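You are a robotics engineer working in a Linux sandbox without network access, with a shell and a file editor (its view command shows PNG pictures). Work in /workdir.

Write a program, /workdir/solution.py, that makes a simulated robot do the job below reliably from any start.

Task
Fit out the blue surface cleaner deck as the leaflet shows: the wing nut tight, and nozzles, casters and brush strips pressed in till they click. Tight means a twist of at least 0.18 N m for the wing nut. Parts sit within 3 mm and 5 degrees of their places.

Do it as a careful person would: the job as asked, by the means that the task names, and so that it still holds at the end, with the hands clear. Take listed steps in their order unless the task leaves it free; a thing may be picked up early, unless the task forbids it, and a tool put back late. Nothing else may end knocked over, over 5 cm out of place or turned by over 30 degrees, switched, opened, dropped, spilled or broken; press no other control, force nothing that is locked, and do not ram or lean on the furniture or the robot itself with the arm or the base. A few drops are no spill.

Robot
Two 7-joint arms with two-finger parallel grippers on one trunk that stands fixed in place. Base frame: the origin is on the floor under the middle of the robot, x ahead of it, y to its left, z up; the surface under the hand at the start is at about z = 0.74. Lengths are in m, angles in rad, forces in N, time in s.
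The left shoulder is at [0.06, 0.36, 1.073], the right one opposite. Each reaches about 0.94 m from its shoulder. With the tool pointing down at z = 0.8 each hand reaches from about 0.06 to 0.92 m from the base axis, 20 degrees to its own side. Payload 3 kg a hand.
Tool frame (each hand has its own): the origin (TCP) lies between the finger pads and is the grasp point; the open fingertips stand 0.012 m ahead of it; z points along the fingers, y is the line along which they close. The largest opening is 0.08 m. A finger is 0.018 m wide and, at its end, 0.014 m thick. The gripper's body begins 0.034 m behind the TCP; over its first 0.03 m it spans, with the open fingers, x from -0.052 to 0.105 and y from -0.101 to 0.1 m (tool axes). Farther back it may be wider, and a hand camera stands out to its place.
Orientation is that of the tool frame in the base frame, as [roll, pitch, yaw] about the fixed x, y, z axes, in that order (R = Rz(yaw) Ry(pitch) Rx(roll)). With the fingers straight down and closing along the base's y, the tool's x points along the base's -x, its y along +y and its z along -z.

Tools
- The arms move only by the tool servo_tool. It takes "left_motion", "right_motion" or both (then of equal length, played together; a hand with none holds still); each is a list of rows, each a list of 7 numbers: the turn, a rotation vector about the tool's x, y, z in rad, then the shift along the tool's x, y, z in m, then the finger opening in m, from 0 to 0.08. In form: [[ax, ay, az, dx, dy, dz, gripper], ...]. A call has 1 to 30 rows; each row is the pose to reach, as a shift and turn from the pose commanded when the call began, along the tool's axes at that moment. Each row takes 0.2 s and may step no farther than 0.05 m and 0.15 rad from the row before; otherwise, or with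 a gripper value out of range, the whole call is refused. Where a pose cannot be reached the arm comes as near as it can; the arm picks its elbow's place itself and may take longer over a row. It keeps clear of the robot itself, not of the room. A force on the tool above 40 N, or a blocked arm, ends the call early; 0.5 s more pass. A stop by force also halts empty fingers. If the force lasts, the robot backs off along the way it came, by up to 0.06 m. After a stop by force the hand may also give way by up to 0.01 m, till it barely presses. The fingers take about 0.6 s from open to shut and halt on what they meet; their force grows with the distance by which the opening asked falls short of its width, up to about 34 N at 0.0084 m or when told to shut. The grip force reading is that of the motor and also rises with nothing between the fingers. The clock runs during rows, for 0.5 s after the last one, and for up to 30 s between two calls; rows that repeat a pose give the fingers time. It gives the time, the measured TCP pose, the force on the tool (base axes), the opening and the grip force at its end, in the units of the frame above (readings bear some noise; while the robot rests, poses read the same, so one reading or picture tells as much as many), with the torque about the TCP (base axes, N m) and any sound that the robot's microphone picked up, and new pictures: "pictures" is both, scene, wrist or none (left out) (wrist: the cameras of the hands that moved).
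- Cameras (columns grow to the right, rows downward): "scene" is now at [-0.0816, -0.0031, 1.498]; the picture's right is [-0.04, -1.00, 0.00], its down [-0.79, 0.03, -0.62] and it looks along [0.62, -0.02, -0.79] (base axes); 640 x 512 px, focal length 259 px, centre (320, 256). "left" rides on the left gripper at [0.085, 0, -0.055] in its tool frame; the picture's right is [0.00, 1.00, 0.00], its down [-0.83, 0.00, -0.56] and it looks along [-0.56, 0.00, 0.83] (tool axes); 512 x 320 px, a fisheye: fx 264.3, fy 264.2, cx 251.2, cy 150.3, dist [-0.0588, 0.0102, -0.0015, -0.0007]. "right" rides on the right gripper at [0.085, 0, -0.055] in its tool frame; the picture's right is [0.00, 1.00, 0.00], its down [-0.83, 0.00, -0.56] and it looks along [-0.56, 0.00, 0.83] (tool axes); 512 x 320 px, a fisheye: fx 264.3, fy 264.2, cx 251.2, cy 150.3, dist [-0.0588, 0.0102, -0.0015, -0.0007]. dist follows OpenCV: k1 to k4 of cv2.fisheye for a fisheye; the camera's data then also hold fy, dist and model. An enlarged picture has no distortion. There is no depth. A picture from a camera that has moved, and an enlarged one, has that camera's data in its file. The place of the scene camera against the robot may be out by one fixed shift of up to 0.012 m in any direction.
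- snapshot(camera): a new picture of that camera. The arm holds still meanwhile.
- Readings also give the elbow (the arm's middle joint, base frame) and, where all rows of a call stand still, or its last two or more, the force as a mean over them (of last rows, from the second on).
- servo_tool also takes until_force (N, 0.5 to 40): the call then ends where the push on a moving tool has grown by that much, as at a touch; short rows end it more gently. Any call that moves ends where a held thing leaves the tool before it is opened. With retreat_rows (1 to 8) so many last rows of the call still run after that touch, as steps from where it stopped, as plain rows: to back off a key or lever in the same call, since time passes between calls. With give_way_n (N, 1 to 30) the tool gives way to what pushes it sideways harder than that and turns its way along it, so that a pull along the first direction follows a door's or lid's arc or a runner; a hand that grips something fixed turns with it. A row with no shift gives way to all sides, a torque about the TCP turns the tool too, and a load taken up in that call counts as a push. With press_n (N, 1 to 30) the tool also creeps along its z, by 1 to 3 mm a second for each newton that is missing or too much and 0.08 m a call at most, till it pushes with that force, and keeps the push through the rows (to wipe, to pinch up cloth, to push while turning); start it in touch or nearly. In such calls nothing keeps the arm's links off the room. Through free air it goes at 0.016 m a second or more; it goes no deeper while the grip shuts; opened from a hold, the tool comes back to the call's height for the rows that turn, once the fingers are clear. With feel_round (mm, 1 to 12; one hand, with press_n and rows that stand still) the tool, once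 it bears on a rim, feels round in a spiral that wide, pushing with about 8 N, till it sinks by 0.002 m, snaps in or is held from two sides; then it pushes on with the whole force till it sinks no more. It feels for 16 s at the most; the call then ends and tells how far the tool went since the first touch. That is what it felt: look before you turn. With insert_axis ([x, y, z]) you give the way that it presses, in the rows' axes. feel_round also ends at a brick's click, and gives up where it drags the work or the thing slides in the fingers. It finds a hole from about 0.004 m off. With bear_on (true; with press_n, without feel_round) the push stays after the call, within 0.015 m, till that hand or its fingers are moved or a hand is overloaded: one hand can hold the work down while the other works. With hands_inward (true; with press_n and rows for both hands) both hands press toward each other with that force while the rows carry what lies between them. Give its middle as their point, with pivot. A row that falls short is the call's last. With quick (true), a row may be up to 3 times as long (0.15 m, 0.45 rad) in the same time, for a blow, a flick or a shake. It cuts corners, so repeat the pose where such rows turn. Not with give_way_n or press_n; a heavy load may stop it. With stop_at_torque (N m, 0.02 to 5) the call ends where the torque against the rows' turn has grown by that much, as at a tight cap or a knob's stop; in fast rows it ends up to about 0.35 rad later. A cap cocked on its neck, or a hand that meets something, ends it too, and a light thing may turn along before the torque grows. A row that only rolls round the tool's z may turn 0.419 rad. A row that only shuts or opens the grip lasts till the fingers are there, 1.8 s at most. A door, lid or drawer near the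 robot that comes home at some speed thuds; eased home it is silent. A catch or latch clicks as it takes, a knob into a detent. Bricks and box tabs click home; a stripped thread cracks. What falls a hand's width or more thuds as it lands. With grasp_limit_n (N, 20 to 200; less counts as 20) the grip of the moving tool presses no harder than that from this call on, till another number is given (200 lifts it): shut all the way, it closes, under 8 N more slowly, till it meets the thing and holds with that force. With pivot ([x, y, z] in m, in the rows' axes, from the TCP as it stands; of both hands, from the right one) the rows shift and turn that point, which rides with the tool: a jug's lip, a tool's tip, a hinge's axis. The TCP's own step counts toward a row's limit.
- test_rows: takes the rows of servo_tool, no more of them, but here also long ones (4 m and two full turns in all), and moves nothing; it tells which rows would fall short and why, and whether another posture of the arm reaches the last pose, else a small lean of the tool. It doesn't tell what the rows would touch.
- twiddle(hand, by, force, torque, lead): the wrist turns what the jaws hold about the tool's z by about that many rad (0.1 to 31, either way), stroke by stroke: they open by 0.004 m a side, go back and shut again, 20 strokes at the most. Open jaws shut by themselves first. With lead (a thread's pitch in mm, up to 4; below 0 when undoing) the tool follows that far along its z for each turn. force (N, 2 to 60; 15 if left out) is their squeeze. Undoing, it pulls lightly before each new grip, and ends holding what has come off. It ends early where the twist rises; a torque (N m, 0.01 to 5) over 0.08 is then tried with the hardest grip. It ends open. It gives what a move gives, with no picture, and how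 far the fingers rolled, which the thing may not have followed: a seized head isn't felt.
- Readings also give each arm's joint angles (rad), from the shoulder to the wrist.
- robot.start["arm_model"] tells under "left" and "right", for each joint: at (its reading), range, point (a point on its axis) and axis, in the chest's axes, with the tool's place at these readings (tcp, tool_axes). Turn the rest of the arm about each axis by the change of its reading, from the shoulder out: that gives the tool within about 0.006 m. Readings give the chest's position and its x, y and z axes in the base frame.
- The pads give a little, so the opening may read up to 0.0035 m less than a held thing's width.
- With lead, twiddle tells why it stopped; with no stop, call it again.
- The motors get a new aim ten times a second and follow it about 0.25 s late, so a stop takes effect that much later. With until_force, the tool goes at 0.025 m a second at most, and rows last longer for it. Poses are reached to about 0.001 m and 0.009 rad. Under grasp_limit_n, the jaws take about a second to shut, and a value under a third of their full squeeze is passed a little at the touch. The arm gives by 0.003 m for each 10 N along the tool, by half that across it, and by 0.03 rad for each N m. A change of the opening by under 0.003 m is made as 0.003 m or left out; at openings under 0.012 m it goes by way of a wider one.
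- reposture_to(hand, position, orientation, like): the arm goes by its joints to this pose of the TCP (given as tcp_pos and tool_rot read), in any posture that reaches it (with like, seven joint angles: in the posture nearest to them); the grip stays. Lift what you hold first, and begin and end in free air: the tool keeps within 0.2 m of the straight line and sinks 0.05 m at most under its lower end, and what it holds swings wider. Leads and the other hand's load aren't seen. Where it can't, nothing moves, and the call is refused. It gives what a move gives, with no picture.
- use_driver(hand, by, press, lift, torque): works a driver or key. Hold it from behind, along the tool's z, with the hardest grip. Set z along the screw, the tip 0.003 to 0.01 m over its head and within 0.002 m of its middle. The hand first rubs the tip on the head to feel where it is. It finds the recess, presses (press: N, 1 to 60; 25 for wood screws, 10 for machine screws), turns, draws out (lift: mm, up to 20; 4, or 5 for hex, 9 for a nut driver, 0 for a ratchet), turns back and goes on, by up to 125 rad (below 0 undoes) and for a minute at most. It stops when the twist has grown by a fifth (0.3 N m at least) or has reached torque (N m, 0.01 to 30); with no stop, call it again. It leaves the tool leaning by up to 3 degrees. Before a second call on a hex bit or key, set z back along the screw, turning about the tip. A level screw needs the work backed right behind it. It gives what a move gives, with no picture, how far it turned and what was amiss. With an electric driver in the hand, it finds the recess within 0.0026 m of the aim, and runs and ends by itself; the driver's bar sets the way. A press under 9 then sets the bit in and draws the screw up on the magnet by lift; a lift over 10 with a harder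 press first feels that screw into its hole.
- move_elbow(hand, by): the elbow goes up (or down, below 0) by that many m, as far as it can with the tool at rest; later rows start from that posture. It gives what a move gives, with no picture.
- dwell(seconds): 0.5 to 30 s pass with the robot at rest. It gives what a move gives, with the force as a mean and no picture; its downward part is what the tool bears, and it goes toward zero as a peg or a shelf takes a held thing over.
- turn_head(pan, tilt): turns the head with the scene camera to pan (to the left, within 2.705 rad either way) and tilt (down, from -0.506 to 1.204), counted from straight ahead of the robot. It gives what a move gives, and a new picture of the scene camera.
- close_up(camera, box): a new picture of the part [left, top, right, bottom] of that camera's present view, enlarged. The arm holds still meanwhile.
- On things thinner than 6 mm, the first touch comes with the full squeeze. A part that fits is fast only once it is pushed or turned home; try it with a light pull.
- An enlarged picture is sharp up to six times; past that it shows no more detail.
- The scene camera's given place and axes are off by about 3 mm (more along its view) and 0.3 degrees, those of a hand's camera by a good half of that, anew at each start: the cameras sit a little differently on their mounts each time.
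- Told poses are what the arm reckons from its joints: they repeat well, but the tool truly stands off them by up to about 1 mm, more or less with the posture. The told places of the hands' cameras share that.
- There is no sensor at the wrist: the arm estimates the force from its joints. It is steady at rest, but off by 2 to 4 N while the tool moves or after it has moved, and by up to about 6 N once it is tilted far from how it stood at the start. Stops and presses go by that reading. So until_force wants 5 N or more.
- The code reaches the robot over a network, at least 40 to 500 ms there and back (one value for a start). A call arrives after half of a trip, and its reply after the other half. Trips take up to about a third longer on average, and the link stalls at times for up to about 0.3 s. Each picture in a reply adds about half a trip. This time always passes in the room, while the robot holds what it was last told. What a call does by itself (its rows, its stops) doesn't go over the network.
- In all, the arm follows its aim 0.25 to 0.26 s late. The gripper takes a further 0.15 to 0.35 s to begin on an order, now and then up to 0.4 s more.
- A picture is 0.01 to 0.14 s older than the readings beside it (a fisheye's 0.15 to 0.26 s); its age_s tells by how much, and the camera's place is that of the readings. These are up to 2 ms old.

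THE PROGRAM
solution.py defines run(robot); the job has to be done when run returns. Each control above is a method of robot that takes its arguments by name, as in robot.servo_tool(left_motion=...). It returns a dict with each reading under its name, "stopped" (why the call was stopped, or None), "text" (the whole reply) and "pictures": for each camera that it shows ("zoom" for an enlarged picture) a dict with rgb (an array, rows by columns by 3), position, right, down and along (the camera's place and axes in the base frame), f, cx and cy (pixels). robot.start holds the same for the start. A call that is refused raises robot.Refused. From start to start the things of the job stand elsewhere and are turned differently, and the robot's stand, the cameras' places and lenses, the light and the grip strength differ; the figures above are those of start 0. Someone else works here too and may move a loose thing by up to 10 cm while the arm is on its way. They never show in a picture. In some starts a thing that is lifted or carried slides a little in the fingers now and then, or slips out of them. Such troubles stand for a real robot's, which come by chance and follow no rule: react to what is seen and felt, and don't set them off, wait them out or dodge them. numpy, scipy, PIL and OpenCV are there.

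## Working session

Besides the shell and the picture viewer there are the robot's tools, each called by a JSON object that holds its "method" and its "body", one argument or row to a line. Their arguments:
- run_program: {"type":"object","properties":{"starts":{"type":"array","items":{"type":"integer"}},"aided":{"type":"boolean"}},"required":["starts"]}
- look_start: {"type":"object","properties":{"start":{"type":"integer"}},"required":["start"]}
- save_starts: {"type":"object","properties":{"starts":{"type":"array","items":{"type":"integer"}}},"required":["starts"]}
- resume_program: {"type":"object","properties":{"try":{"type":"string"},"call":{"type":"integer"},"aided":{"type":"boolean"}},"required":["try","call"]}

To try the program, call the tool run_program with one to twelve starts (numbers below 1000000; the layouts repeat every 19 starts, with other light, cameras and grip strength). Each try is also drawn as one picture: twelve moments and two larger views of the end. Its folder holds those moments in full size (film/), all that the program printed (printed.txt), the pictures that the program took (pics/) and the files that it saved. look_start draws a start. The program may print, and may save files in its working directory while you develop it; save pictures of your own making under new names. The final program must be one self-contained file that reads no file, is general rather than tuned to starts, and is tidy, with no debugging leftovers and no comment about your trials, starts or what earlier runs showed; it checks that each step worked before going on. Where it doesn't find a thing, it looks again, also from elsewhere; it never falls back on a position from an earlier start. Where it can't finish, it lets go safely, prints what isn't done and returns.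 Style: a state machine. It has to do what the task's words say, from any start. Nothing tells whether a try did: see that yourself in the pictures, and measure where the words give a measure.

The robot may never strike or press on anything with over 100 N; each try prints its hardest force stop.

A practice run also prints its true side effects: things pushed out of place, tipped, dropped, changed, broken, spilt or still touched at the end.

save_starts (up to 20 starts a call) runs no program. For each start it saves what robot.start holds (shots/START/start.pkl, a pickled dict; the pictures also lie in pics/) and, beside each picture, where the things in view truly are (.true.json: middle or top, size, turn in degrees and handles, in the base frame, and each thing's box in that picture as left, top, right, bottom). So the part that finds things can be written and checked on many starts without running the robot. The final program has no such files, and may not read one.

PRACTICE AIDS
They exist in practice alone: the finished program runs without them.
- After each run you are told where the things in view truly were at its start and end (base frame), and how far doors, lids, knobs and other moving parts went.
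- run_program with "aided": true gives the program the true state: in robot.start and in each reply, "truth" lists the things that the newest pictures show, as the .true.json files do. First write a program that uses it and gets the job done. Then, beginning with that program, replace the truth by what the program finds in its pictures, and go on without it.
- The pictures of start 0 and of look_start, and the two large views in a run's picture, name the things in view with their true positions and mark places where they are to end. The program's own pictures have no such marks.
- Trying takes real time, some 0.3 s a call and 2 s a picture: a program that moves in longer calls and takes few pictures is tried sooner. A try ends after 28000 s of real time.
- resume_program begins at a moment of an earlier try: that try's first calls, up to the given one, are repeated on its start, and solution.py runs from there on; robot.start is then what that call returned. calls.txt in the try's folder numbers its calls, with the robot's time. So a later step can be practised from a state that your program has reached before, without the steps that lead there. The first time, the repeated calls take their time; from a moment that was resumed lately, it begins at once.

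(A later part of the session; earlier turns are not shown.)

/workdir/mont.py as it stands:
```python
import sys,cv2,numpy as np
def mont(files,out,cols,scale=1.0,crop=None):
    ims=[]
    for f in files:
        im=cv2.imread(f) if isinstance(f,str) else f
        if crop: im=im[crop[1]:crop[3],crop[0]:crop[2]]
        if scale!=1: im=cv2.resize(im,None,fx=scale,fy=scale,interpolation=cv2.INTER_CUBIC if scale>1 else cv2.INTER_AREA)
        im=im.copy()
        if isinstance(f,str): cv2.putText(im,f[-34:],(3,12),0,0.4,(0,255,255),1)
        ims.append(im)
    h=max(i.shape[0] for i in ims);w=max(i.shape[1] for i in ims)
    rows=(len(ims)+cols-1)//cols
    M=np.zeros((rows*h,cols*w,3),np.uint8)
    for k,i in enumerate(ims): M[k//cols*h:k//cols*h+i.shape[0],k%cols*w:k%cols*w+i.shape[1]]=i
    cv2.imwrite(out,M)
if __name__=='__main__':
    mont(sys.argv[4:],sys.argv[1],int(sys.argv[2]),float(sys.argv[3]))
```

View /workdir/v/a.png

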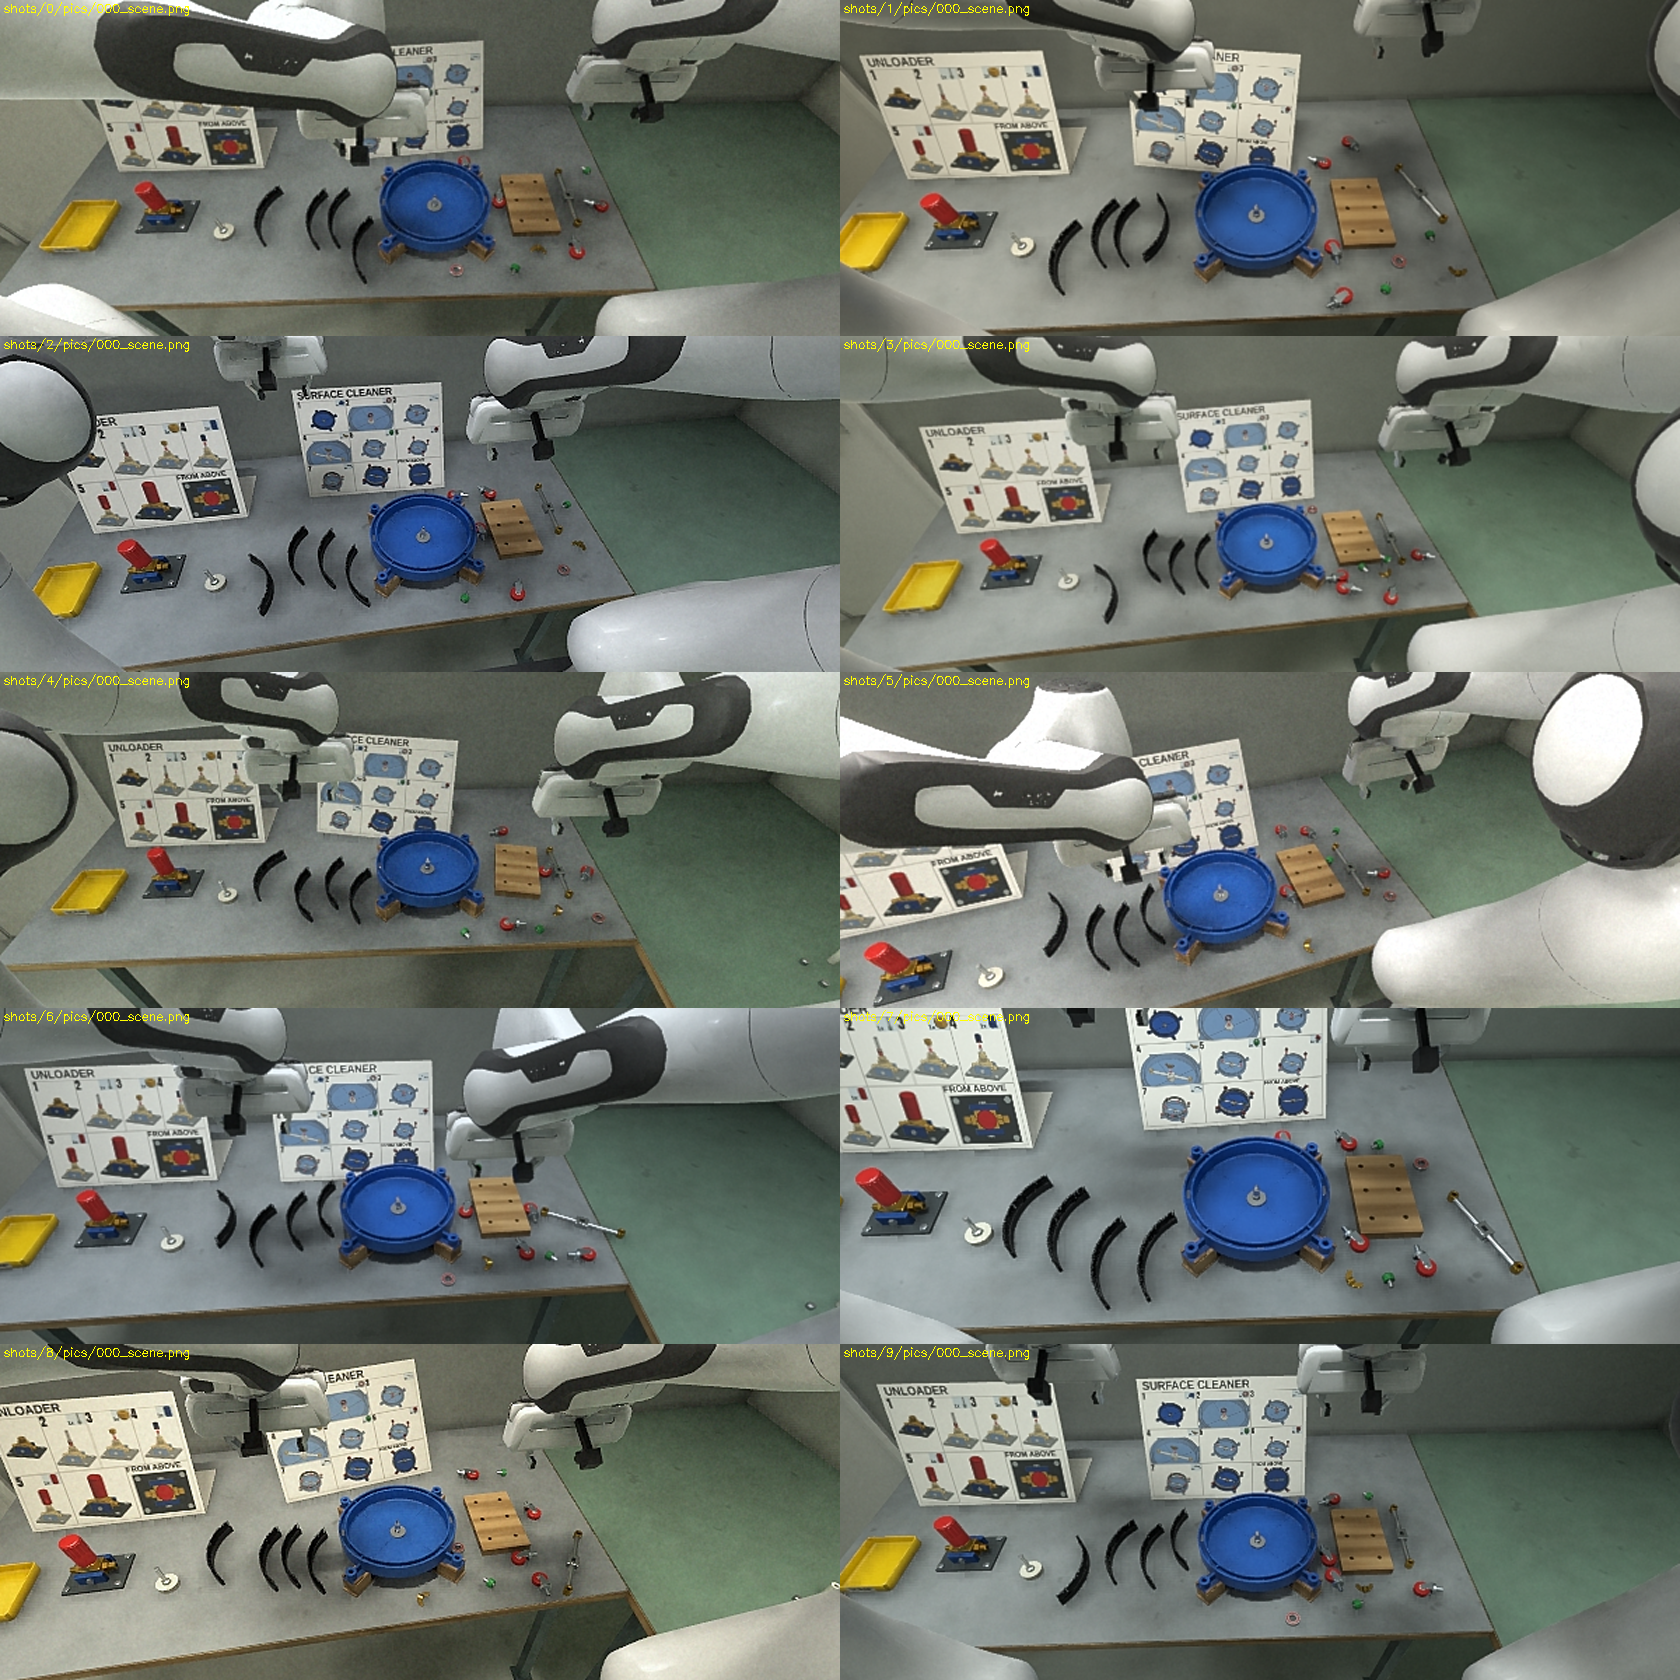

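View /workdir/v/b.png

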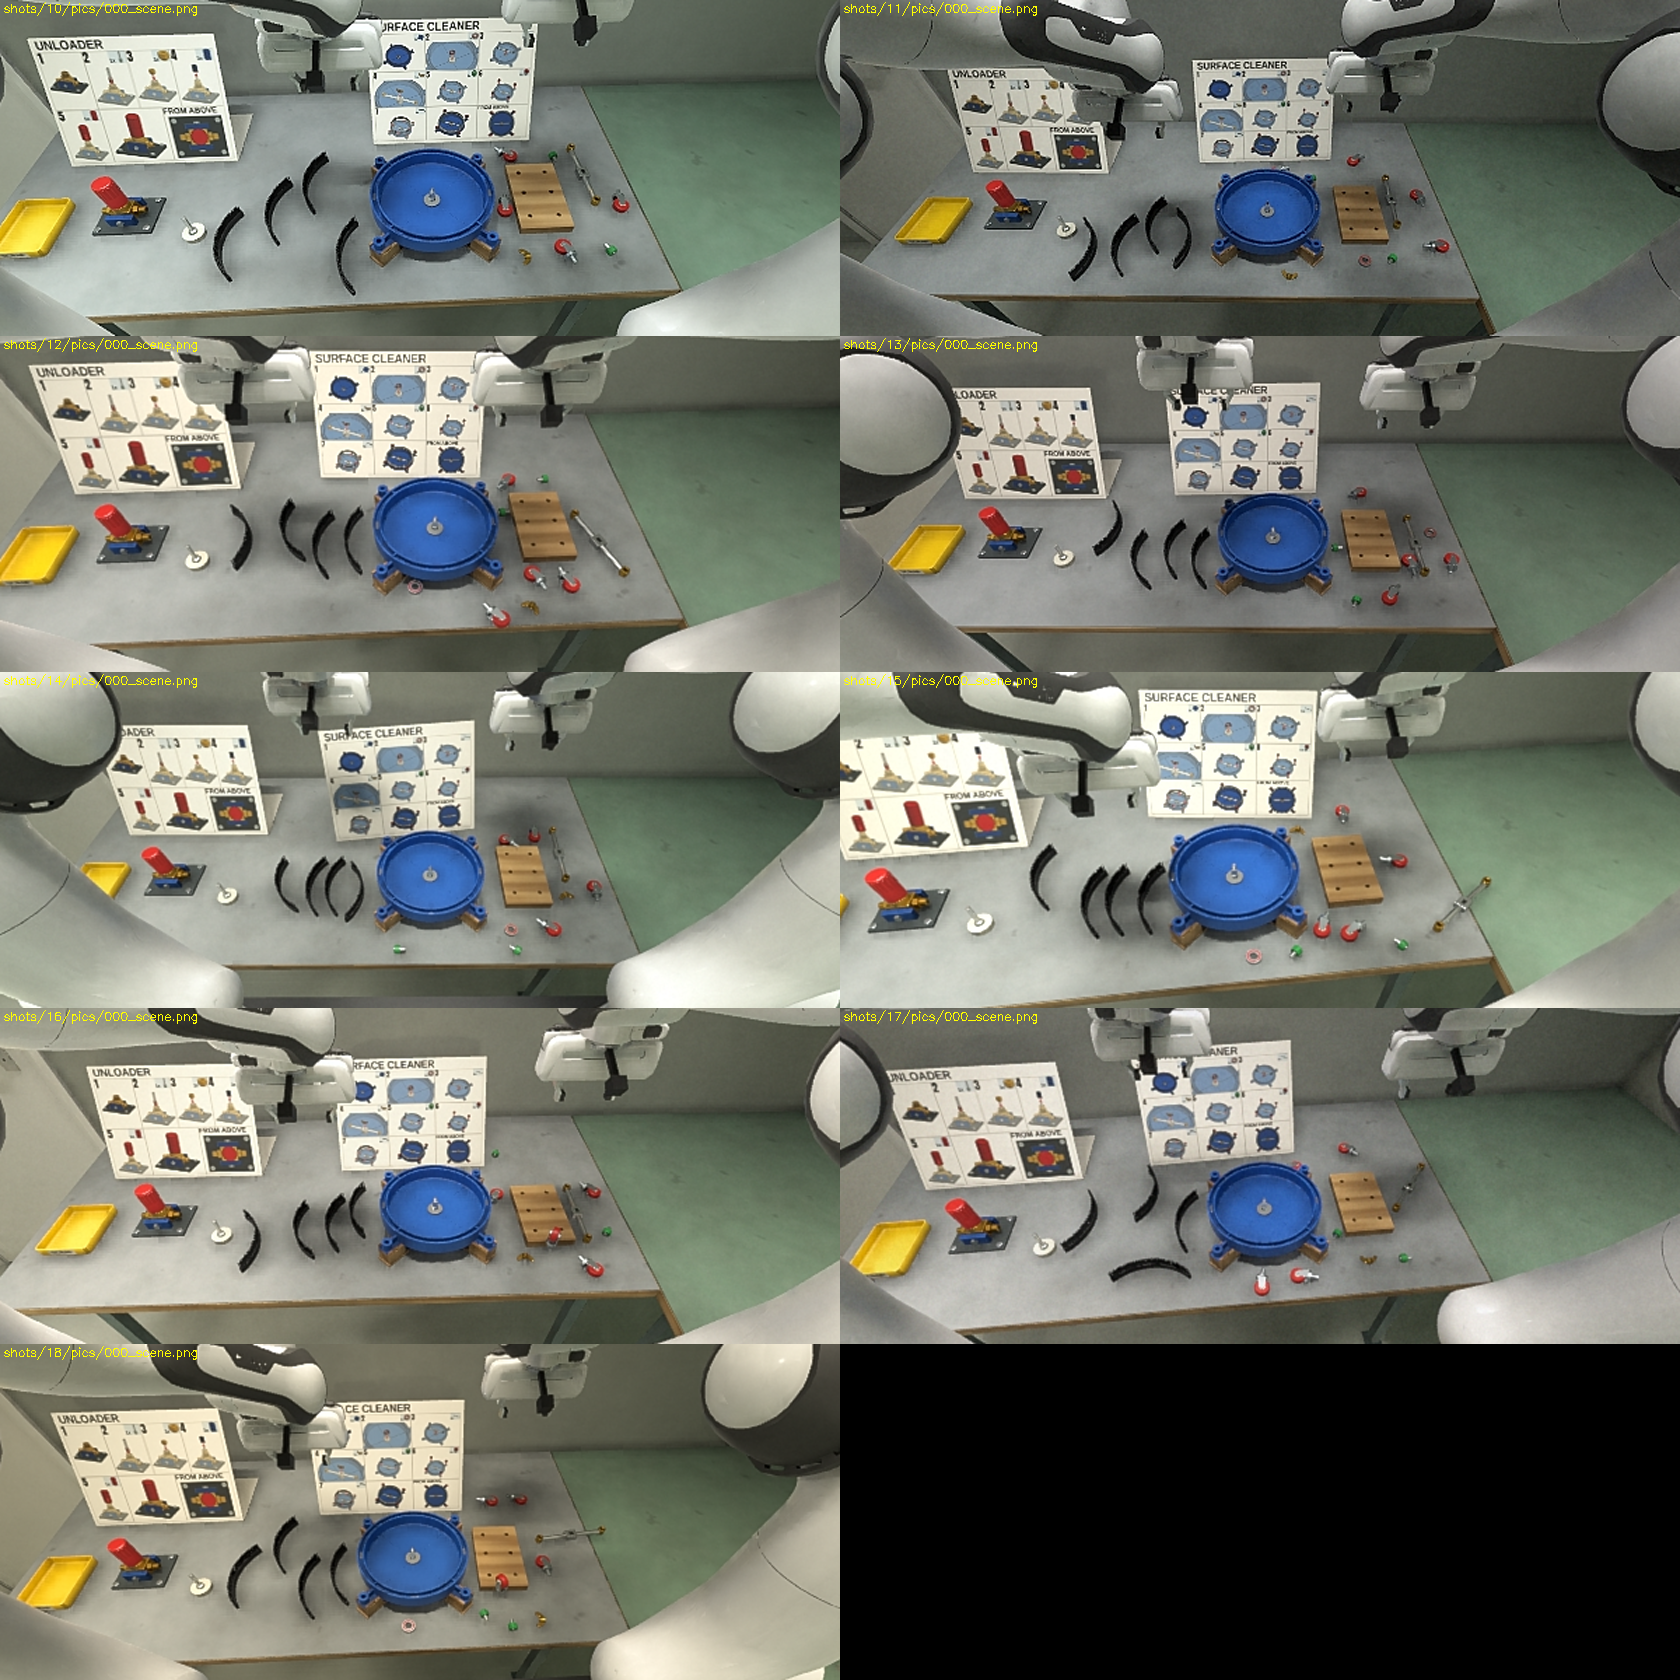

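```bash
cd /workdir; cat > solution.py <<'E'
import numpy as np, cv2
def run(robot):
    def cu(name, box):
        r = robot.close_up(camera="scene", box=box)
        p = r["pictures"]["zoom"]
        print(name, {k:v for k,v in p.items() if k!='rgb'}, p['rgb'].shape)
        cv2.imwrite(name+".png", p["rgb"][:,:,::-1])
    cu("leaf", [232,110,372,215])
    cu("leaf1", [232,110,305,168])
    cu("leaf2", [295,110,372,168])
    cu("leaf3", [232,155,305,215])
    cu("leaf4", [295,155,372,215])
    cu("deck", [250,205,370,300])
    cu("parts", [330,200,450,300])
    cu("strips", [140,205,270,300])
E
python3 - <<'E'
import json,glob
for i in range(19):
    T={}
    for c in ['scene','left','right']:
        for t in json.load(open(f'/workdir/shots/{i}/pics/000_{c}.true.json'))['things']:
            T[(t['name'],tuple(t['centre']))]=t
    print('==',i, len(T))
    for k,t in sorted(T.items()):
        print('  ',t['name'][:14].ljust(14),t['centre'],t['yaw'],t['tilt'],t['foot_top_z'], t['size'] if i<1 else '', {a:b for a,b in t.items() if a not in ('name','centre','yaw','tilt','foot_top_z','size','box')} or '')
E
```

```text
== 0 15
   ball bearing   [0.351, -0.113, 0.744] 126.0 0 [0.74, 0.749] [0.032, 0.032, 0.009] 
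   brush strip    [0.415, 0.113, 0.758] -3.0 0 [0.74, 0.777] [0.183, 0.042, 0.037] 
   brush strip    [0.51, 0.238, 0.758] 0.0 0 [0.74, 0.777] [0.183, 0.042, 0.037] 
   brush strip    [0.514, 0.182, 0.758] -3.0 0 [0.74, 0.777] [0.183, 0.042, 0.037] 
   brush strip    [0.526, 0.368, 0.758] -3.0 0 [0.74, 0.777] [0.183, 0.042, 0.037] 
   cleaner deck   [0.515, -0.07, 0.79] -90.0 0 [0.752, 0.829] [0.274, 0.274, 0.077] 
   cleaner nozzle [0.345, -0.249, 0.75] 151.0 90 [0.74, 0.761] [0.021, 0.021, 0.028] 
   cleaner nozzle [0.668, -0.521, 0.75] 29.0 90 [0.74, 0.761] [0.021, 0.021, 0.028] 
   parts block    [0.545, -0.325, 0.751] -90.0 0 [0.74, 0.762] [0.12, 0.2, 0.022] 
   spray bar      [0.569, -0.439, 0.749] 0.0 0 [0.74, 0.758] [0.203, 0.026, 0.018] 
   stem caster    [0.401, -0.412, 0.753] -102.0 92 [0.738, 0.767] [0.036, 0.026, 0.065] 
   stem caster    [0.536, -0.506, 0.753] -33.0 92 [0.738, 0.767] [0.036, 0.026, 0.065] 
   stem caster    [0.564, -0.251, 0.753] -111.0 92 [0.738, 0.767] [0.036, 0.026, 0.065] 
   stem caster    [0.699, -0.168, 0.753] 82.0 92 [0.738, 0.767] [0.036, 0.026, 0.065] 
   wing nut       [0.401, -0.32, 0.747] -104.0 90 [0.74, 0.755] [0.04, 0.015, 0.02] 
== 1 16
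   ball bearing   [0.356, -0.334, 0.744] -69.0 0 [0.74, 0.749]  
   brush strip    [0.398, 0.415, 0.758] 1.0 0 [0.74, 0.777]  
   brush strip    [0.46, 0.288, 0.758] 0.0 0 [0.74, 0.777]  
   brush strip    [0.46, 0.338, 0.758] 0.0 0 [0.74, 0.777]  
   brush strip    [0.469, 0.21, 0.758] 176.0 0 [0.74, 0.777]  
   cleaner deck   [0.465, -0.02, 0.79] -90.0 0 [0.752, 0.829]  
   cleaner nozzle [0.291, -0.288, 0.75] -30.0 90 [0.74, 0.761]  
   cleaner nozzle [0.415, -0.423, 0.75] -177.0 90 [0.74, 0.761]  
   leaflet        [0.749, 0.08, 0.873] -99.0 0 [0.74, 1.005]  
   parts block    [0.495, -0.275, 0.751] -90.0 0 [0.74, 0.762]  
   spray bar      [0.552, -0.438, 0.749] -160.0 0 [0.74, 0.758]  
   stem caster    [0.27, -0.182, 0.753] 23.0 92 [0.738, 0.767]  
   stem caster    [0.382, -0.189, 0.753] 91.0 92 [0.738, 0.767]  
   stem caster    [0.671, -0.199, 0.753] -35.0 92 [0.738, 0.767]  
   stem caster    [0.732, -0.295, 0.753] 112.0 92 [0.738, 0.767]  
   wing nut       [0.324, -0.455, 0.747] 77.0 90 [0.74, 0.755]  
== 2 16
   ball bearing   [0.383, -0.469, 0.744] -155.0 0 [0.74, 0.749]  
   brush strip    [0.442, 0.067, 0.758] 8.0 0 [0.74, 0.777]  
   brush strip    [0.46, 0.295, 0.758] -165.0 0 [0.74, 0.777]  
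   brush strip    [0.51, 0.138, 0.758] 0.0 0 [0.74, 0.777]  
   brush strip    [0.534, 0.214, 0.758] -1.0 0 [0.74, 0.777]  
   cleaner deck   [0.515, -0.12, 0.79] -90.0 0 [0.752, 0.829]  
   cleaner nozzle [0.341, -0.197, 0.75] -36.0 90 [0.74, 0.761]  
   cleaner nozzle [0.606, -0.57, 0.75] 116.0 90 [0.74, 0.761]  
   leaflet        [0.856, -0.022, 0.873] -93.0 0 [0.74, 1.005]  
   parts block    [0.545, -0.375, 0.751] -90.0 0 [0.74, 0.762]  
   spray bar      [0.606, -0.514, 0.749] -3.0 0 [0.74, 0.758]  
   stem caster    [0.34, -0.332, 0.753] -123.0 92 [0.738, 0.767]  
   stem caster    [0.54, -0.286, 0.753] 82.0 92 [0.738, 0.767]  
   stem caster    [0.696, -0.258, 0.753] 163.0 92 [0.738, 0.767]  
   stem caster    [0.7, -0.351, 0.753] -60.0 92 [0.738, 0.767]  
   wing nut       [0.455, -0.545, 0.747] -137.0 90 [0.74, 0.755]  
== 3 16
   ball bearing   [0.733, -0.293, 0.744] -24.0 0 [0.74, 0.749]  
   brush strip    [0.483, 0.307, 0.758] -163.0 0 [0.74, 0.777]  
   brush strip    [0.544, 0.131, 0.758] 1.0 0 [0.74, 0.777]  
   brush strip    [0.557, 0.061, 0.758] -4.0 0 [0.74, 0.777]  
   brush strip    [0.59, 0.203, 0.758] 6.0 0 [0.74, 0.777]  
   cleaner deck   [0.565, -0.12, 0.79] -90.0 0 [0.752, 0.829]  
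   cleaner nozzle [0.475, -0.378, 0.75] -148.0 90 [0.74, 0.761]  
   cleaner nozzle [0.502, -0.449, 0.75] 41.0 90 [0.74, 0.761]  
   new piston     [0.53, 0.415, 0.772] -90.0 0 [0.74, 0.804]  
   parts block    [0.595, -0.375, 0.751] -90.0 0 [0.74, 0.762]  
   spray bar      [0.58, -0.495, 0.749] 0.0 0 [0.74, 0.758]  
   stem caster    [0.381, -0.425, 0.753] -135.0 92 [0.738, 0.767]  
   stem caster    [0.411, -0.316, 0.753] 157.0 92 [0.738, 0.767]  
   stem caster    [0.456, -0.296, 0.753] -1.0 92 [0.738, 0.767]  
   stem caster    [0.495, -0.558, 0.753] 154.0 92 [0.738, 0.767]  
   wing nut       [0.453, -0.435, 0.747] 105.0 90 [0.74, 0.755]  
== 4 16
   ball bearing   [0.555, -0.495, 0.744] 97.0 0 [0.74, 0.749]  
   brush strip    [0.661, 0.117, 0.758] -7.0 0 [0.74, 0.777]  
   brush strip    [0.667, 0.263, 0.758] 10.0 0 [0.74, 0.777]  
   brush strip    [0.71, 0.188, 0.758] 0.0 0 [0.74, 0.777]  
   brush strip    [0.753, 0.378, 0.758] -12.0 0 [0.74, 0.777]  
   cleaner deck   [0.715, -0.07, 0.79] -90.0 0 [0.752, 0.829]  
   cleaner nozzle [0.518, -0.152, 0.75] -149.0 90 [0.74, 0.761]  
   cleaner nozzle [0.525, -0.338, 0.75] -58.0 90 [0.74, 0.761]  
   new piston     [0.68, 0.465, 0.772] -90.0 0 [0.74, 0.804]  
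   parts block    [0.74, -0.325, 0.751] -101.0 0 [0.74, 0.762]  
   spray bar      [0.73, -0.445, 0.749] 0.0 0 [0.74, 0.758]  
   stem caster    [0.539, -0.271, 0.753] 172.0 92 [0.738, 0.767]  
   stem caster    [0.712, -0.514, 0.753] 48.0 92 [0.738, 0.767]  
   stem caster    [0.736, -0.415, 0.753] -140.0 92 [0.738, 0.767]  
   stem caster    [0.922, -0.308, 0.753] 8.0 92 [0.738, 0.767]  
   wing nut       [0.583, -0.399, 0.747] 152.0 90 [0.74, 0.755]  
== 5 15
   ball bearing   [0.407, -0.548, 0.744] -68.0 0 [0.74, 0.749]  
   brush strip    [0.498, 0.125, 0.758] 2.0 0 [0.74, 0.777]  
   brush strip    [0.51, 0.188, 0.758] 0.0 0 [0.74, 0.777]  
   brush strip    [0.539, 0.058, 0.758] 1.0 0 [0.74, 0.777]  
   brush strip    [0.588, 0.28, 0.758] 178.0 0 [0.74, 0.777]  
   cleaner deck   [0.515, -0.12, 0.79] -90.0 0 [0.752, 0.829]  
   cleaner nozzle [0.58, -0.456, 0.75] -47.0 90 [0.74, 0.761]  
   cleaner nozzle [0.683, -0.524, 0.75] 132.0 90 [0.74, 0.761]  
   parts block    [0.545, -0.375, 0.751] -90.0 0 [0.74, 0.762]  
   spray bar      [0.53, -0.495, 0.749] 0.0 0 [0.74, 0.758]  
   stem caster    [0.488, -0.559, 0.753] -25.0 92 [0.738, 0.767]  
   stem caster    [0.491, -0.293, 0.753] 91.0 92 [0.738, 0.767]  
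   stem caster    [0.7, -0.442, 0.753] 104.0 92 [0.738, 0.767]  
   stem caster    [0.73, -0.363, 0.753] 75.0 92 [0.738, 0.767]  
   wing nut       [0.333, -0.282, 0.747] -13.0 90 [0.74, 0.755]  
== 6 16
   ball bearing   [0.478, -0.12, 0.744] -83.0 0 [0.74, 0.749]  
   brush strip    [0.635, 0.31, 0.758] -1.0 0 [0.74, 0.777]  
   brush strip    [0.677, 0.232, 0.758] 3.0 0 [0.74, 0.777]  
   brush strip    [0.702, 0.407, 0.758] -168.0 0 [0.74, 0.777]  
   brush strip    [0.714, 0.161, 0.758] 2.0 0 [0.74, 0.777]  
   cleaner deck   [0.665, -0.02, 0.79] -90.0 0 [0.752, 0.829]  
   cleaner nozzle [0.519, -0.364, 0.75] -137.0 90 [0.74, 0.761]  
   cleaner nozzle [0.852, -0.247, 0.75] 119.0 90 [0.74, 0.761]  
   new piston     [0.63, 0.515, 0.772] -90.0 0 [0.74, 0.804]  
   parts block    [0.695, -0.275, 0.751] -90.0 0 [0.74, 0.762]  
   spray bar      [0.623, -0.471, 0.749] 62.0 0 [0.74, 0.758]  
   stem caster    [0.522, -0.434, 0.753] -11.0 92 [0.738, 0.767]  
   stem caster    [0.547, -0.307, 0.753] -81.0 92 [0.738, 0.767]  
   stem caster    [0.662, -0.353, 0.753] 85.0 92 [0.738, 0.767]  
   stem caster    [0.69, -0.197, 0.753] -123.0 92 [0.738, 0.767]  
   wing nut       [0.516, -0.214, 0.747] 178.0 90 [0.74, 0.755]  
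== 7 16
   ball bearing   [0.581, -0.378, 0.744] -90.0 0 [0.74, 0.749]  
   brush strip    [0.355, 0.26, 0.758] -2.0 0 [0.74, 0.777]  
   brush strip    [0.368, 0.175, 0.758] -12.0 0 [0.74, 0.777]  
   brush strip    [0.435, 0.351, 0.758] -7.0 0 [0.74, 0.777]  
   brush strip    [0.47, 0.438, 0.758] -11.0 0 [0.74, 0.777]  
   cleaner deck   [0.465, -0.02, 0.79] -90.0 0 [0.752, 0.829]  
   cleaner nozzle [0.299, -0.252, 0.75] -172.0 90 [0.74, 0.761]  
   cleaner nozzle [0.635, -0.291, 0.75] 117.0 90 [0.74, 0.761]  
   leaflet        [0.817, 0.025, 0.873] -87.0 0 [0.74, 1.005]  
   parts block    [0.495, -0.275, 0.751] -90.0 0 [0.74, 0.762]  
   spray bar      [0.402, -0.455, 0.749] -157.0 0 [0.74, 0.758]  
   stem caster    [0.337, -0.323, 0.753] -86.0 92 [0.738, 0.767]  
   stem caster    [0.391, -0.204, 0.753] -63.0 92 [0.738, 0.767]  
   stem caster    [0.651, -0.084, 0.753] 89.0 92 [0.738, 0.767]  
   stem caster    [0.653, -0.223, 0.753] -66.0 92 [0.738, 0.767]  
   wing nut       [0.304, -0.188, 0.747] 30.0 90 [0.74, 0.755]  
== 8 15
   ball bearing   [0.577, -0.212, 0.744] 34.0 0 [0.74, 0.749]  
   brush strip    [0.585, 0.128, 0.758] -3.0 0 [0.74, 0.777]  
   brush strip    [0.61, 0.188, 0.758] 0.0 0 [0.74, 0.777]  
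   brush strip    [0.61, 0.238, 0.758] 0.0 0 [0.74, 0.777]  
   brush strip    [0.649, 0.36, 0.758] 0.0 0 [0.74, 0.777]  
   cleaner deck   [0.615, -0.07, 0.79] -90.0 0 [0.752, 0.829]  
   cleaner nozzle [0.459, -0.257, 0.75] 42.0 90 [0.74, 0.761]  
   cleaner nozzle [0.839, -0.403, 0.75] 74.0 90 [0.74, 0.761]  
   parts block    [0.645, -0.325, 0.751] -90.0 0 [0.74, 0.762]  
   spray bar      [0.486, -0.471, 0.749] 150.0 0 [0.74, 0.758]  
   stem caster    [0.43, -0.372, 0.753] 88.0 92 [0.738, 0.767]  
   stem caster    [0.514, -0.36, 0.753] -179.0 92 [0.738, 0.767]  
   stem caster    [0.67, -0.433, 0.753] -85.0 92 [0.738, 0.767]  
   stem caster    [0.848, -0.305, 0.753] -32.0 92 [0.738, 0.767]  
   wing nut       [0.442, -0.1, 0.747] -35.0 90 [0.74, 0.755]  
== 9 16
   ball bearing   [0.331, -0.091, 0.744] 106.0 0 [0.74, 0.749]  
   brush strip    [0.475, 0.404, 0.758] -180.0 0 [0.74, 0.777]  
   brush strip    [0.51, 0.238, 0.758] 0.0 0 [0.74, 0.777]  
   brush strip    [0.527, 0.318, 0.758] -7.0 0 [0.74, 0.777]  
   brush strip    [0.559, 0.173, 0.758] 5.0 0 [0.74, 0.777]  
   cleaner deck   [0.515, -0.02, 0.79] -90.0 0 [0.752, 0.829]  
   cleaner nozzle [0.361, -0.239, 0.75] -69.0 90 [0.74, 0.761]  
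   cleaner nozzle [0.705, -0.327, 0.75] 41.0 90 [0.74, 0.761]  
   new piston     [0.48, 0.515, 0.772] -90.0 0 [0.74, 0.804]  
   parts block    [0.545, -0.275, 0.751] -90.0 0 [0.74, 0.762]  
   spray bar      [0.56, -0.383, 0.749] -2.0 0 [0.74, 0.758]  
   stem caster    [0.391, -0.402, 0.753] 170.0 92 [0.738, 0.767]  
   stem caster    [0.424, -0.194, 0.753] 100.0 92 [0.738, 0.767]  
   stem caster    [0.499, -0.187, 0.753] -81.0 92 [0.738, 0.767]  
   stem caster    [0.689, -0.218, 0.753] 15.0 92 [0.738, 0.767]  
   wing nut       [0.405, -0.261, 0.747] 89.0 90 [0.74, 0.755]  
== 10 16
   ball bearing   [0.695, -0.078, 0.744] -29.0 0 [0.74, 0.749]  
   brush strip    [0.4, 0.12, 0.758] 0.0 0 [0.74, 0.777]  
   brush strip    [0.443, 0.382, 0.758] 3.0 0 [0.74, 0.777]  
   brush strip    [0.531, 0.288, 0.758] -2.0 0 [0.74, 0.777]  
   brush strip    [0.616, 0.213, 0.758] -5.0 0 [0.74, 0.777]  
   cleaner deck   [0.515, -0.07, 0.79] -90.0 0 [0.752, 0.829]  
   cleaner nozzle [0.389, -0.45, 0.75] 23.0 90 [0.74, 0.761]  
   cleaner nozzle [0.677, -0.399, 0.75] -169.0 90 [0.74, 0.761]  
   leaflet        [0.852, -0.141, 0.873] -90.0 0 [0.74, 1.005]  
   parts block    [0.545, -0.325, 0.751] -90.0 0 [0.74, 0.762]  
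   spray bar      [0.618, -0.458, 0.749] 3.0 0 [0.74, 0.758]  
   stem caster    [0.385, -0.352, 0.753] 106.0 92 [0.738, 0.767]  
   stem caster    [0.521, -0.519, 0.753] -107.0 92 [0.738, 0.767]  
   stem caster    [0.521, -0.244, 0.753] -106.0 92 [0.738, 0.767]  
   stem caster    [0.695, -0.276, 0.753] -48.0 92 [0.738, 0.767]  
   wing nut       [0.381, -0.264, 0.747] -174.0 90 [0.74, 0.755]  
== 11 16
   ball bearing   [0.44, -0.265, 0.744] 85.0 0 [0.74, 0.749]  
   brush strip    [0.468, 0.442, 0.758] -173.0 0 [0.74, 0.777]  
   brush strip    [0.481, 0.352, 0.758] 0.0 0 [0.74, 0.777]  
   brush strip    [0.505, 0.201, 0.758] -174.0 0 [0.74, 0.777]  
   brush strip    [0.547, 0.282, 0.758] 3.0 0 [0.74, 0.777]  
   cleaner deck   [0.565, -0.02, 0.79] -90.0 0 [0.752, 0.829]  
   cleaner nozzle [0.441, -0.33, 0.75] 139.0 90 [0.74, 0.761]  
   cleaner nozzle [0.737, -0.155, 0.75] 108.0 90 [0.74, 0.761]  
   new piston     [0.53, 0.515, 0.772] -90.0 0 [0.74, 0.804]  
   parts block    [0.595, -0.275, 0.751] -90.0 0 [0.74, 0.762]  
   spray bar      [0.648, -0.377, 0.749] 177.0 0 [0.74, 0.758]  
   stem caster    [0.484, -0.454, 0.753] -9.0 92 [0.738, 0.767]  
   stem caster    [0.653, -0.455, 0.753] 93.0 92 [0.738, 0.767]  
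   stem caster    [0.767, -0.061, 0.753] -159.0 92 [0.738, 0.767]  
   stem caster    [0.822, -0.307, 0.753] -157.0 92 [0.738, 0.767]  
   wing nut       [0.395, -0.073, 0.747] 75.0 90 [0.74, 0.755]  
== 12 16
   ball bearing   [0.389, -0.02, 0.744] 101.0 0 [0.74, 0.749]  
   brush strip    [0.51, 0.188, 0.758] 0.0 0 [0.74, 0.777]  
   brush strip    [0.518, 0.117, 0.758] 1.0 0 [0.74, 0.777]  
   brush strip    [0.544, 0.379, 0.758] -166.0 0 [0.74, 0.777]  
   brush strip    [0.553, 0.267, 0.758] 16.0 0 [0.74, 0.777]  
   cleaner deck   [0.515, -0.07, 0.79] -90.0 0 [0.752, 0.829]  
   cleaner nozzle [0.593, -0.246, 0.75] -83.0 90 [0.74, 0.761]  
   cleaner nozzle [0.703, -0.367, 0.75] 93.0 90 [0.74, 0.761]  
   new piston     [0.48, 0.465, 0.772] -90.0 0 [0.74, 0.804]  
   parts block    [0.545, -0.325, 0.751] -90.0 0 [0.74, 0.762]  
   spray bar      [0.491, -0.448, 0.749] 20.0 0 [0.74, 0.758]  
   stem caster    [0.312, -0.182, 0.753] -57.0 92 [0.738, 0.767]  
   stem caster    [0.388, -0.351, 0.753] -78.0 92 [0.738, 0.767]  
   stem caster    [0.393, -0.281, 0.753] 112.0 92 [0.738, 0.767]  
   stem caster    [0.695, -0.265, 0.753] 38.0 92 [0.738, 0.767]  
   wing nut       [0.328, -0.258, 0.747] -130.0 90 [0.74, 0.755]  
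== 13 16
   ball bearing   [0.623, -0.448, 0.744] -123.0 0 [0.74, 0.749]  
   brush strip    [0.523, 0.315, 0.758] 14.0 0 [0.74, 0.777]  
   brush strip    [0.53, 0.165, 0.758] 2.0 0 [0.74, 0.777]  
   brush strip    [0.56, 0.238, 0.758] 0.0 0 [0.74, 0.777]  
   brush strip    [0.634, 0.417, 0.758] 178.0 0 [0.74, 0.777]  
   cleaner deck   [0.565, -0.02, 0.79] -90.0 0 [0.752, 0.829]  
   cleaner nozzle [0.4, -0.211, 0.75] 151.0 90 [0.74, 0.761]  
   cleaner nozzle [0.565, -0.187, 0.75] -88.0 90 [0.74, 0.761]  
   leaflet        [0.878, 0.059, 0.873] -89.0 0 [0.74, 1.005]  
   parts block    [0.595, -0.275, 0.751] -90.0 0 [0.74, 0.762]  
   spray bar      [0.58, -0.395, 0.749] 0.0 0 [0.74, 0.758]  
   stem caster    [0.42, -0.301, 0.753] -137.0 92 [0.738, 0.767]  
   stem caster    [0.507, -0.362, 0.753] 89.0 92 [0.738, 0.767]  
   stem caster    [0.512, -0.465, 0.753] 63.0 92 [0.738, 0.767]  
   stem caster    [0.776, -0.271, 0.753] 19.0 92 [0.738, 0.767]  
   wing nut       [0.738, -0.12, 0.747] 104.0 90 [0.74, 0.755]  
== 14 16
   ball bearing   [0.328, -0.219, 0.744] 43.0 0 [0.74, 0.749]  
   brush strip    [0.443, 0.178, 0.758] -179.0 0 [0.74, 0.777]  
   brush strip    [0.46, 0.238, 0.758] 0.0 0 [0.74, 0.777]  
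   brush strip    [0.46, 0.288, 0.758] 0.0 0 [0.74, 0.777]  
   brush strip    [0.46, 0.37, 0.758] 21.0 0 [0.74, 0.777]  
   cleaner deck   [0.465, -0.02, 0.79] -90.0 0 [0.752, 0.829]  
   cleaner nozzle [0.273, -0.22, 0.75] 57.0 90 [0.74, 0.761]  
   cleaner nozzle [0.274, 0.056, 0.75] -89.0 90 [0.74, 0.761]  
   leaflet        [0.755, 0.059, 0.873] -83.0 0 [0.74, 1.005]  
   parts block    [0.495, -0.275, 0.751] -90.0 0 [0.74, 0.762]  
   spray bar      [0.578, -0.397, 0.749] 178.0 0 [0.74, 0.758]  
   stem caster    [0.334, -0.312, 0.753] -43.0 92 [0.738, 0.767]  
   stem caster    [0.442, -0.458, 0.753] 78.0 92 [0.738, 0.767]  
   stem caster    [0.619, -0.258, 0.753] 134.0 92 [0.738, 0.767]  
   stem caster    [0.655, -0.342, 0.753] -106.0 92 [0.738, 0.767]  
   wing nut       [0.428, -0.381, 0.747] -82.0 90 [0.74, 0.755]  
== 15 16
   ball bearing   [0.389, -0.043, 0.744] -73.0 0 [0.74, 0.749]  
   brush strip    [0.559, 0.168, 0.758] -8.0 0 [0.74, 0.777]  
   brush strip    [0.56, 0.238, 0.758] 0.0 0 [0.74, 0.777]  
   brush strip    [0.56, 0.288, 0.758] 0.0 0 [0.74, 0.777]  
   brush strip    [0.644, 0.41, 0.758] 5.0 0 [0.74, 0.777]  
   cleaner deck   [0.565, -0.02, 0.79] -90.0 0 [0.752, 0.829]  
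   cleaner nozzle [0.383, -0.338, 0.75] 37.0 90 [0.74, 0.761]  
   cleaner nozzle [0.387, -0.124, 0.75] 132.0 90 [0.74, 0.761]  
   new piston     [0.53, 0.515, 0.772] -90.0 0 [0.74, 0.804]  
   parts block    [0.595, -0.275, 0.751] -90.0 0 [0.74, 0.762]  
   spray bar      [0.469, -0.504, 0.749] 125.0 0 [0.74, 0.758]  
   stem caster    [0.424, -0.254, 0.753] -155.0 92 [0.738, 0.767]  
   stem caster    [0.445, -0.195, 0.753] -123.0 92 [0.738, 0.767]  
   stem caster    [0.61, -0.393, 0.753] -22.0 92 [0.738, 0.767]  
   stem caster    [0.781, -0.311, 0.753] 74.0 92 [0.738, 0.767]  
   wing nut       [0.741, -0.189, 0.747] -111.0 90 [0.74, 0.755]  
== 16 16
   brush strip    [0.56, 0.388, 0.758] -169.0 0 [0.74, 0.777]  
   brush strip    [0.586, 0.264, 0.758] 13.0 0 [0.74, 0.777]  
   brush strip    [0.61, 0.188, 0.758] 0.0 0 [0.74, 0.777]  
   brush strip    [0.652, 0.131, 0.758] 3.0 0 [0.74, 0.777]  
   cleaner deck   [0.615, -0.07, 0.79] -90.0 0 [0.752, 0.829]  
   cleaner nozzle [0.56, -0.503, 0.75] -42.0 90 [0.74, 0.761]  
   cleaner nozzle [0.884, -0.272, 0.75] -25.0 90 [0.74, 0.761]  
   new piston     [0.58, 0.465, 0.772] -90.0 0 [0.74, 0.804]  
   parts block    [0.624, -0.347, 0.751] -88.0 0 [0.74, 0.762]  
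   piston collar  [0.58, 0.465, 0.747] -90.0 0 [0.74, 0.754]  
   spray bar      [0.63, -0.445, 0.749] 0.0 0 [0.74, 0.758]  
   stem caster    [0.454, -0.425, 0.753] -63.0 92 [0.738, 0.767]  
   stem caster    [0.521, -0.349, 0.776] -32.0 4 [0.742, 0.81]  
   stem caster    [0.691, -0.236, 0.753] 49.0 92 [0.738, 0.767]  
   stem caster    [0.712, -0.507, 0.753] -62.0 92 [0.738, 0.767]  
   wing nut       [0.486, -0.279, 0.747] -97.0 90 [0.74, 0.755]  
== 17 16
   ball bearing   [0.505, -0.174, 0.744] -45.0 0 [0.74, 0.749]  
   brush strip    [0.387, 0.203, 0.758] -93.0 0 [0.74, 0.777]  
   brush strip    [0.527, 0.13, 0.758] -8.0 0 [0.74, 0.777]  
   brush strip    [0.55, 0.382, 0.758] 169.0 0 [0.74, 0.777]  
   brush strip    [0.63, 0.229, 0.758] 173.0 0 [0.74, 0.777]  
   cleaner deck   [0.515, -0.07, 0.79] -90.0 0 [0.752, 0.829]  
   cleaner nozzle [0.365, -0.388, 0.75] -91.0 90 [0.74, 0.761]  
   cleaner nozzle [0.447, -0.241, 0.75] 142.0 90 [0.74, 0.761]  
   leaflet        [0.852, 0.029, 0.873] -88.0 0 [0.74, 1.005]  
   parts block    [0.545, -0.325, 0.751] -90.0 0 [0.74, 0.762]  
   spray bar      [0.59, -0.475, 0.749] 140.0 0 [0.74, 0.758]  
   stem caster    [0.333, -0.048, 0.753] -106.0 92 [0.738, 0.767]  
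   stem caster    [0.337, -0.142, 0.753] 162.0 92 [0.738, 0.767]  
   stem caster    [0.694, -0.163, 0.753] -3.0 92 [0.738, 0.767]  
   stem caster    [0.747, -0.343, 0.753] 129.0 92 [0.738, 0.767]  
   wing nut       [0.371, -0.302, 0.747] 88.0 90 [0.74, 0.755]  
== 18 16
   ball bearing   [0.298, -0.003, 0.744] -107.0 0 [0.74, 0.749]  
   brush strip    [0.417, 0.244, 0.758] 2.0 0 [0.74, 0.777]  
   brush strip    [0.449, 0.17, 0.758] 6.0 0 [0.74, 0.777]  
   brush strip    [0.458, 0.42, 0.758] -7.0 0 [0.74, 0.777]  
   brush strip    [0.555, 0.33, 0.758] -2.0 0 [0.74, 0.777]  
   cleaner deck   [0.465, -0.02, 0.79] -90.0 0 [0.752, 0.829]  
   cleaner nozzle [0.286, -0.245, 0.75] 0.0 90 [0.74, 0.761]  
   cleaner nozzle [0.314, -0.185, 0.75] -167.0 90 [0.74, 0.761]  
   leaflet        [0.769, 0.038, 0.873] -91.0 0 [0.74, 1.005]  
   parts block    [0.486, -0.247, 0.751] -92.0 0 [0.74, 0.762]  
   spray bar      [0.555, -0.465, 0.749] -83.0 0 [0.74, 0.758]  
   stem caster    [0.383, -0.231, 0.776] 28.0 4 [0.742, 0.81]  
   stem caster    [0.449, -0.362, 0.753] 92.0 92 [0.738, 0.767]  
   stem caster    [0.703, -0.253, 0.753] -20.0 92 [0.738, 0.767]  
   stem caster    [0.707, -0.344, 0.753] -31.0 92 [0.738, 0.767]  
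   wing nut       [0.298, -0.314, 0.747] 174.0 90 [0.74, 0.755]  
```

{"method": "run_program", "body": {
  "starts": [12],
  "aided": true
}}

```text
start 12: the program ran to its end; ended at 2 s after 8 calls; force stops 0; side effects: none; picture: runs/002_start12/film.png
truly, at the start (base frame, m): ball bearing middle [0.389, -0.02, 0.744], turned 101.0 degrees; spray bar middle [0.491, -0.448, 0.749], turned 20.0 degrees; wing nut middle [0.328, -0.258, 0.747], turned -130.0 degrees; cleaner nozzle middle [0.593, -0.246, 0.75], turned -83.0 degrees; cleaner nozzle middle [0.703, -0.367, 0.75], turned 93.0 degrees; stem caster middle [0.393, -0.281, 0.753], turned 112.0 degrees; stem caster middle [0.388, -0.351, 0.753], turned -78.0 degrees; stem caster middle [0.695, -0.265, 0.753], turned 38.0 degrees; stem caster middle [0.312, -0.182, 0.753], turned -57.0 degrees; brush strip middle [0.518, 0.117, 0.758], turned 1.0 degrees; brush strip middle [0.51, 0.188, 0.758], turned 0.0 degrees; brush strip middle [0.553, 0.267, 0.758], turned 16.0 degrees; brush strip middle [0.544, 0.379, 0.758], turned -166.0 degrees; cleaner deck middle [0.515, -0.07, 0.79], turned -90.0 degrees; parts block middle [0.545, -0.325, 0.751], turned -90.0 degrees; new piston middle [0.48, 0.465, 0.772], turned -90.0 degrees
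truly, at the end (base frame, m): ball bearing middle [0.389, -0.02, 0.744], turned 101.0 degrees; spray bar middle [0.491, -0.448, 0.749], turned 20.0 degrees; wing nut middle [0.328, -0.258, 0.747], turned -130.0 degrees; cleaner nozzle middle [0.593, -0.246, 0.75], turned -83.0 degrees; cleaner nozzle middle [0.703, -0.367, 0.75], turned 93.0 degrees; stem caster middle [0.393, -0.281, 0.753], turned 112.0 degrees; stem caster middle [0.388, -0.351, 0.753], turned -78.0 degrees; stem caster middle [0.695, -0.265, 0.753], turned 38.0 degrees; stem caster middle [0.312, -0.182, 0.753], turned -57.0 degrees; brush strip middle [0.518, 0.117, 0.758], turned 1.0 degrees; brush strip middle [0.51, 0.188, 0.758], turned 0.0 degrees; brush strip middle [0.553, 0.267, 0.758], turned 16.0 degrees; brush strip middle [0.544, 0.379, 0.758], turned -166.0 degrees; cleaner deck middle [0.515, -0.07, 0.79], turned -90.0 degrees; parts block middle [0.545, -0.325, 0.751], turned -90.0 degrees; new piston middle [0.48, 0.465, 0.772], turned -90.0 degrees
leaf {'position': array([-0.0832, -0.0034,  1.496 ]), 'right': array([-0.0419, -0.9991,  0.    ]), 'down': array([-0.8022,  0.0336, -0.5961]), 'along': array([ 0.5956, -0.025 , -0.8029]), 'f': 1343.1, 'cx': 402.3, 'cy': 683.4, 'age_s': 0.03} (512, 640, 3)
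leaf1 {'position': array([-0.0832, -0.0034,  1.496 ]), 'right': array([-0.0419, -0.9991,  0.    ]), 'down': array([-0.8022,  0.0336, -0.5961]), 'along': array([ 0.5956, -0.025 , -0.8029]), 'f': 2575.9, 'cx': 771.5, 'cy': 1281.8, 'age_s': 0.047} (512, 640, 3)
leaf2 {'position': array([-0.0832, -0.0034,  1.496 ]), 'right': array([-0.0419, -0.9991,  0.    ]), 'down': array([-0.8022,  0.0336, -0.5961]), 'along': array([ 0.5956, -0.025 , -0.8029]), 'f': 2442.1, 'cx': 207.8, 'cy': 1228.5, 'age_s': 0.04} (512, 640, 3)
leaf3 {'position': array([-0.0832, -0.0034,  1.496 ]), 'right': array([-0.0419, -0.9991,  0.    ]), 'down': array([-0.8022,  0.0336, -0.5961]), 'along': array([ 0.5956, -0.025 , -0.8029]), 'f': 2507.2, 'cx': 759.5, 'cy': 861.9, 'age_s': 0.033} (512, 640, 3)
leaf4 {'position': array([-0.0832, -0.0034,  1.496 ]), 'right': array([-0.0419, -0.9991,  0.    ]), 'down': array([-0.8022,  0.0336, -0.5961]), 'along': array([ 0.5956, -0.025 , -0.8029]), 'f': 2442.1, 'cx': 207.8, 'cy': 846.1, 'age_s': 0.05} (512, 640, 3)
deck {'position': array([-0.0832, -0.0034,  1.496 ]), 'right': array([-0.0419, -0.9991,  0.    ]), 'down': array([-0.8022,  0.0336, -0.5961]), 'along': array([ 0.5956, -0.025 , -0.8029]), 'f': 1567.0, 'cx': 373.3, 'cy': 274.7, 'age_s': 0.036} (512, 640, 3)
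parts {'position': array([-0.0832, -0.0034,  1.496 ]), 'right': array([-0.0419, -0.9991,  0.    ]), 'down': array([-0.8022,  0.0336, -0.5961]), 'along': array([ 0.5956, -0.025 , -0.8029]), 'f': 1504.3, 'cx': -38.4, 'cy': 286.7, 'age_s': 0.019} (512, 640, 3)
strips {'position': array([-0.0832, -0.0034,  1.496 ]), 'right': array([-0.0419, -0.9991,  0.    ]), 'down': array([-0.8022,  0.0336, -0.5961]), 'along': array([ 0.5956, -0.025 , -0.8029]), 'f': 1446.5, 'cx': 886.2, 'cy': 273.2, 'age_s': 0.036} (512, 640, 3)
```

```bash
cd /workdir; ls runs/002_start12 runs/002_start12/*/; cat runs/002_start12/calls.txt; cd runs/002_start12; F=$(dirname $(find . -name leaf1.png)); python3 ../../mont.py ../../v/a.png 2 1.3 $F/leaf1.png $F/leaf2.png $F/leaf3.png $F/leaf4.png;  python3 ../../mont.py ../../v/b.png 2 1.3 $F/leaf.png $F/deck.png $F/parts.png $F/strips.png
```

```text
runs/002_start12:
calls.txt
deck.png
film
film.png
leaf.png
leaf1.png
leaf2.png
leaf3.png
leaf4.png
parts.png
pics
printed.txt
solution.py
strips.png

runs/002_start12/film/:
00_0s.png
01_0s.png
02_0s.png
03_0s.png
04_0s.png
05_0s.png
06_2s.png
07_2s.png
08_2s.png
09_2s.png
10_2s.png
11_2s.png

runs/002_start12/pics/:
000_left.json
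000_left.png
000_right.json
000_right.png
000_scene.json
000_scene.png
001_zoom.json
001_zoom.png
002_zoom.json
002_zoom.png
003_zoom.json
003_zoom.png
004_zoom.json
004_zoom.png
005_zoom.json
005_zoom.png
006_zoom.json
006_zoom.png
007_zoom.json
007_zoom.png
008_zoom.json
008_zoom.png
1 0.1 s close_up
2 0.3 s close_up
3 0.6 s close_up
4 0.9 s close_up
5 1.1 s close_up
6 1.4 s close_up
7 1.7 s close_up
8 1.9 s close_up
```

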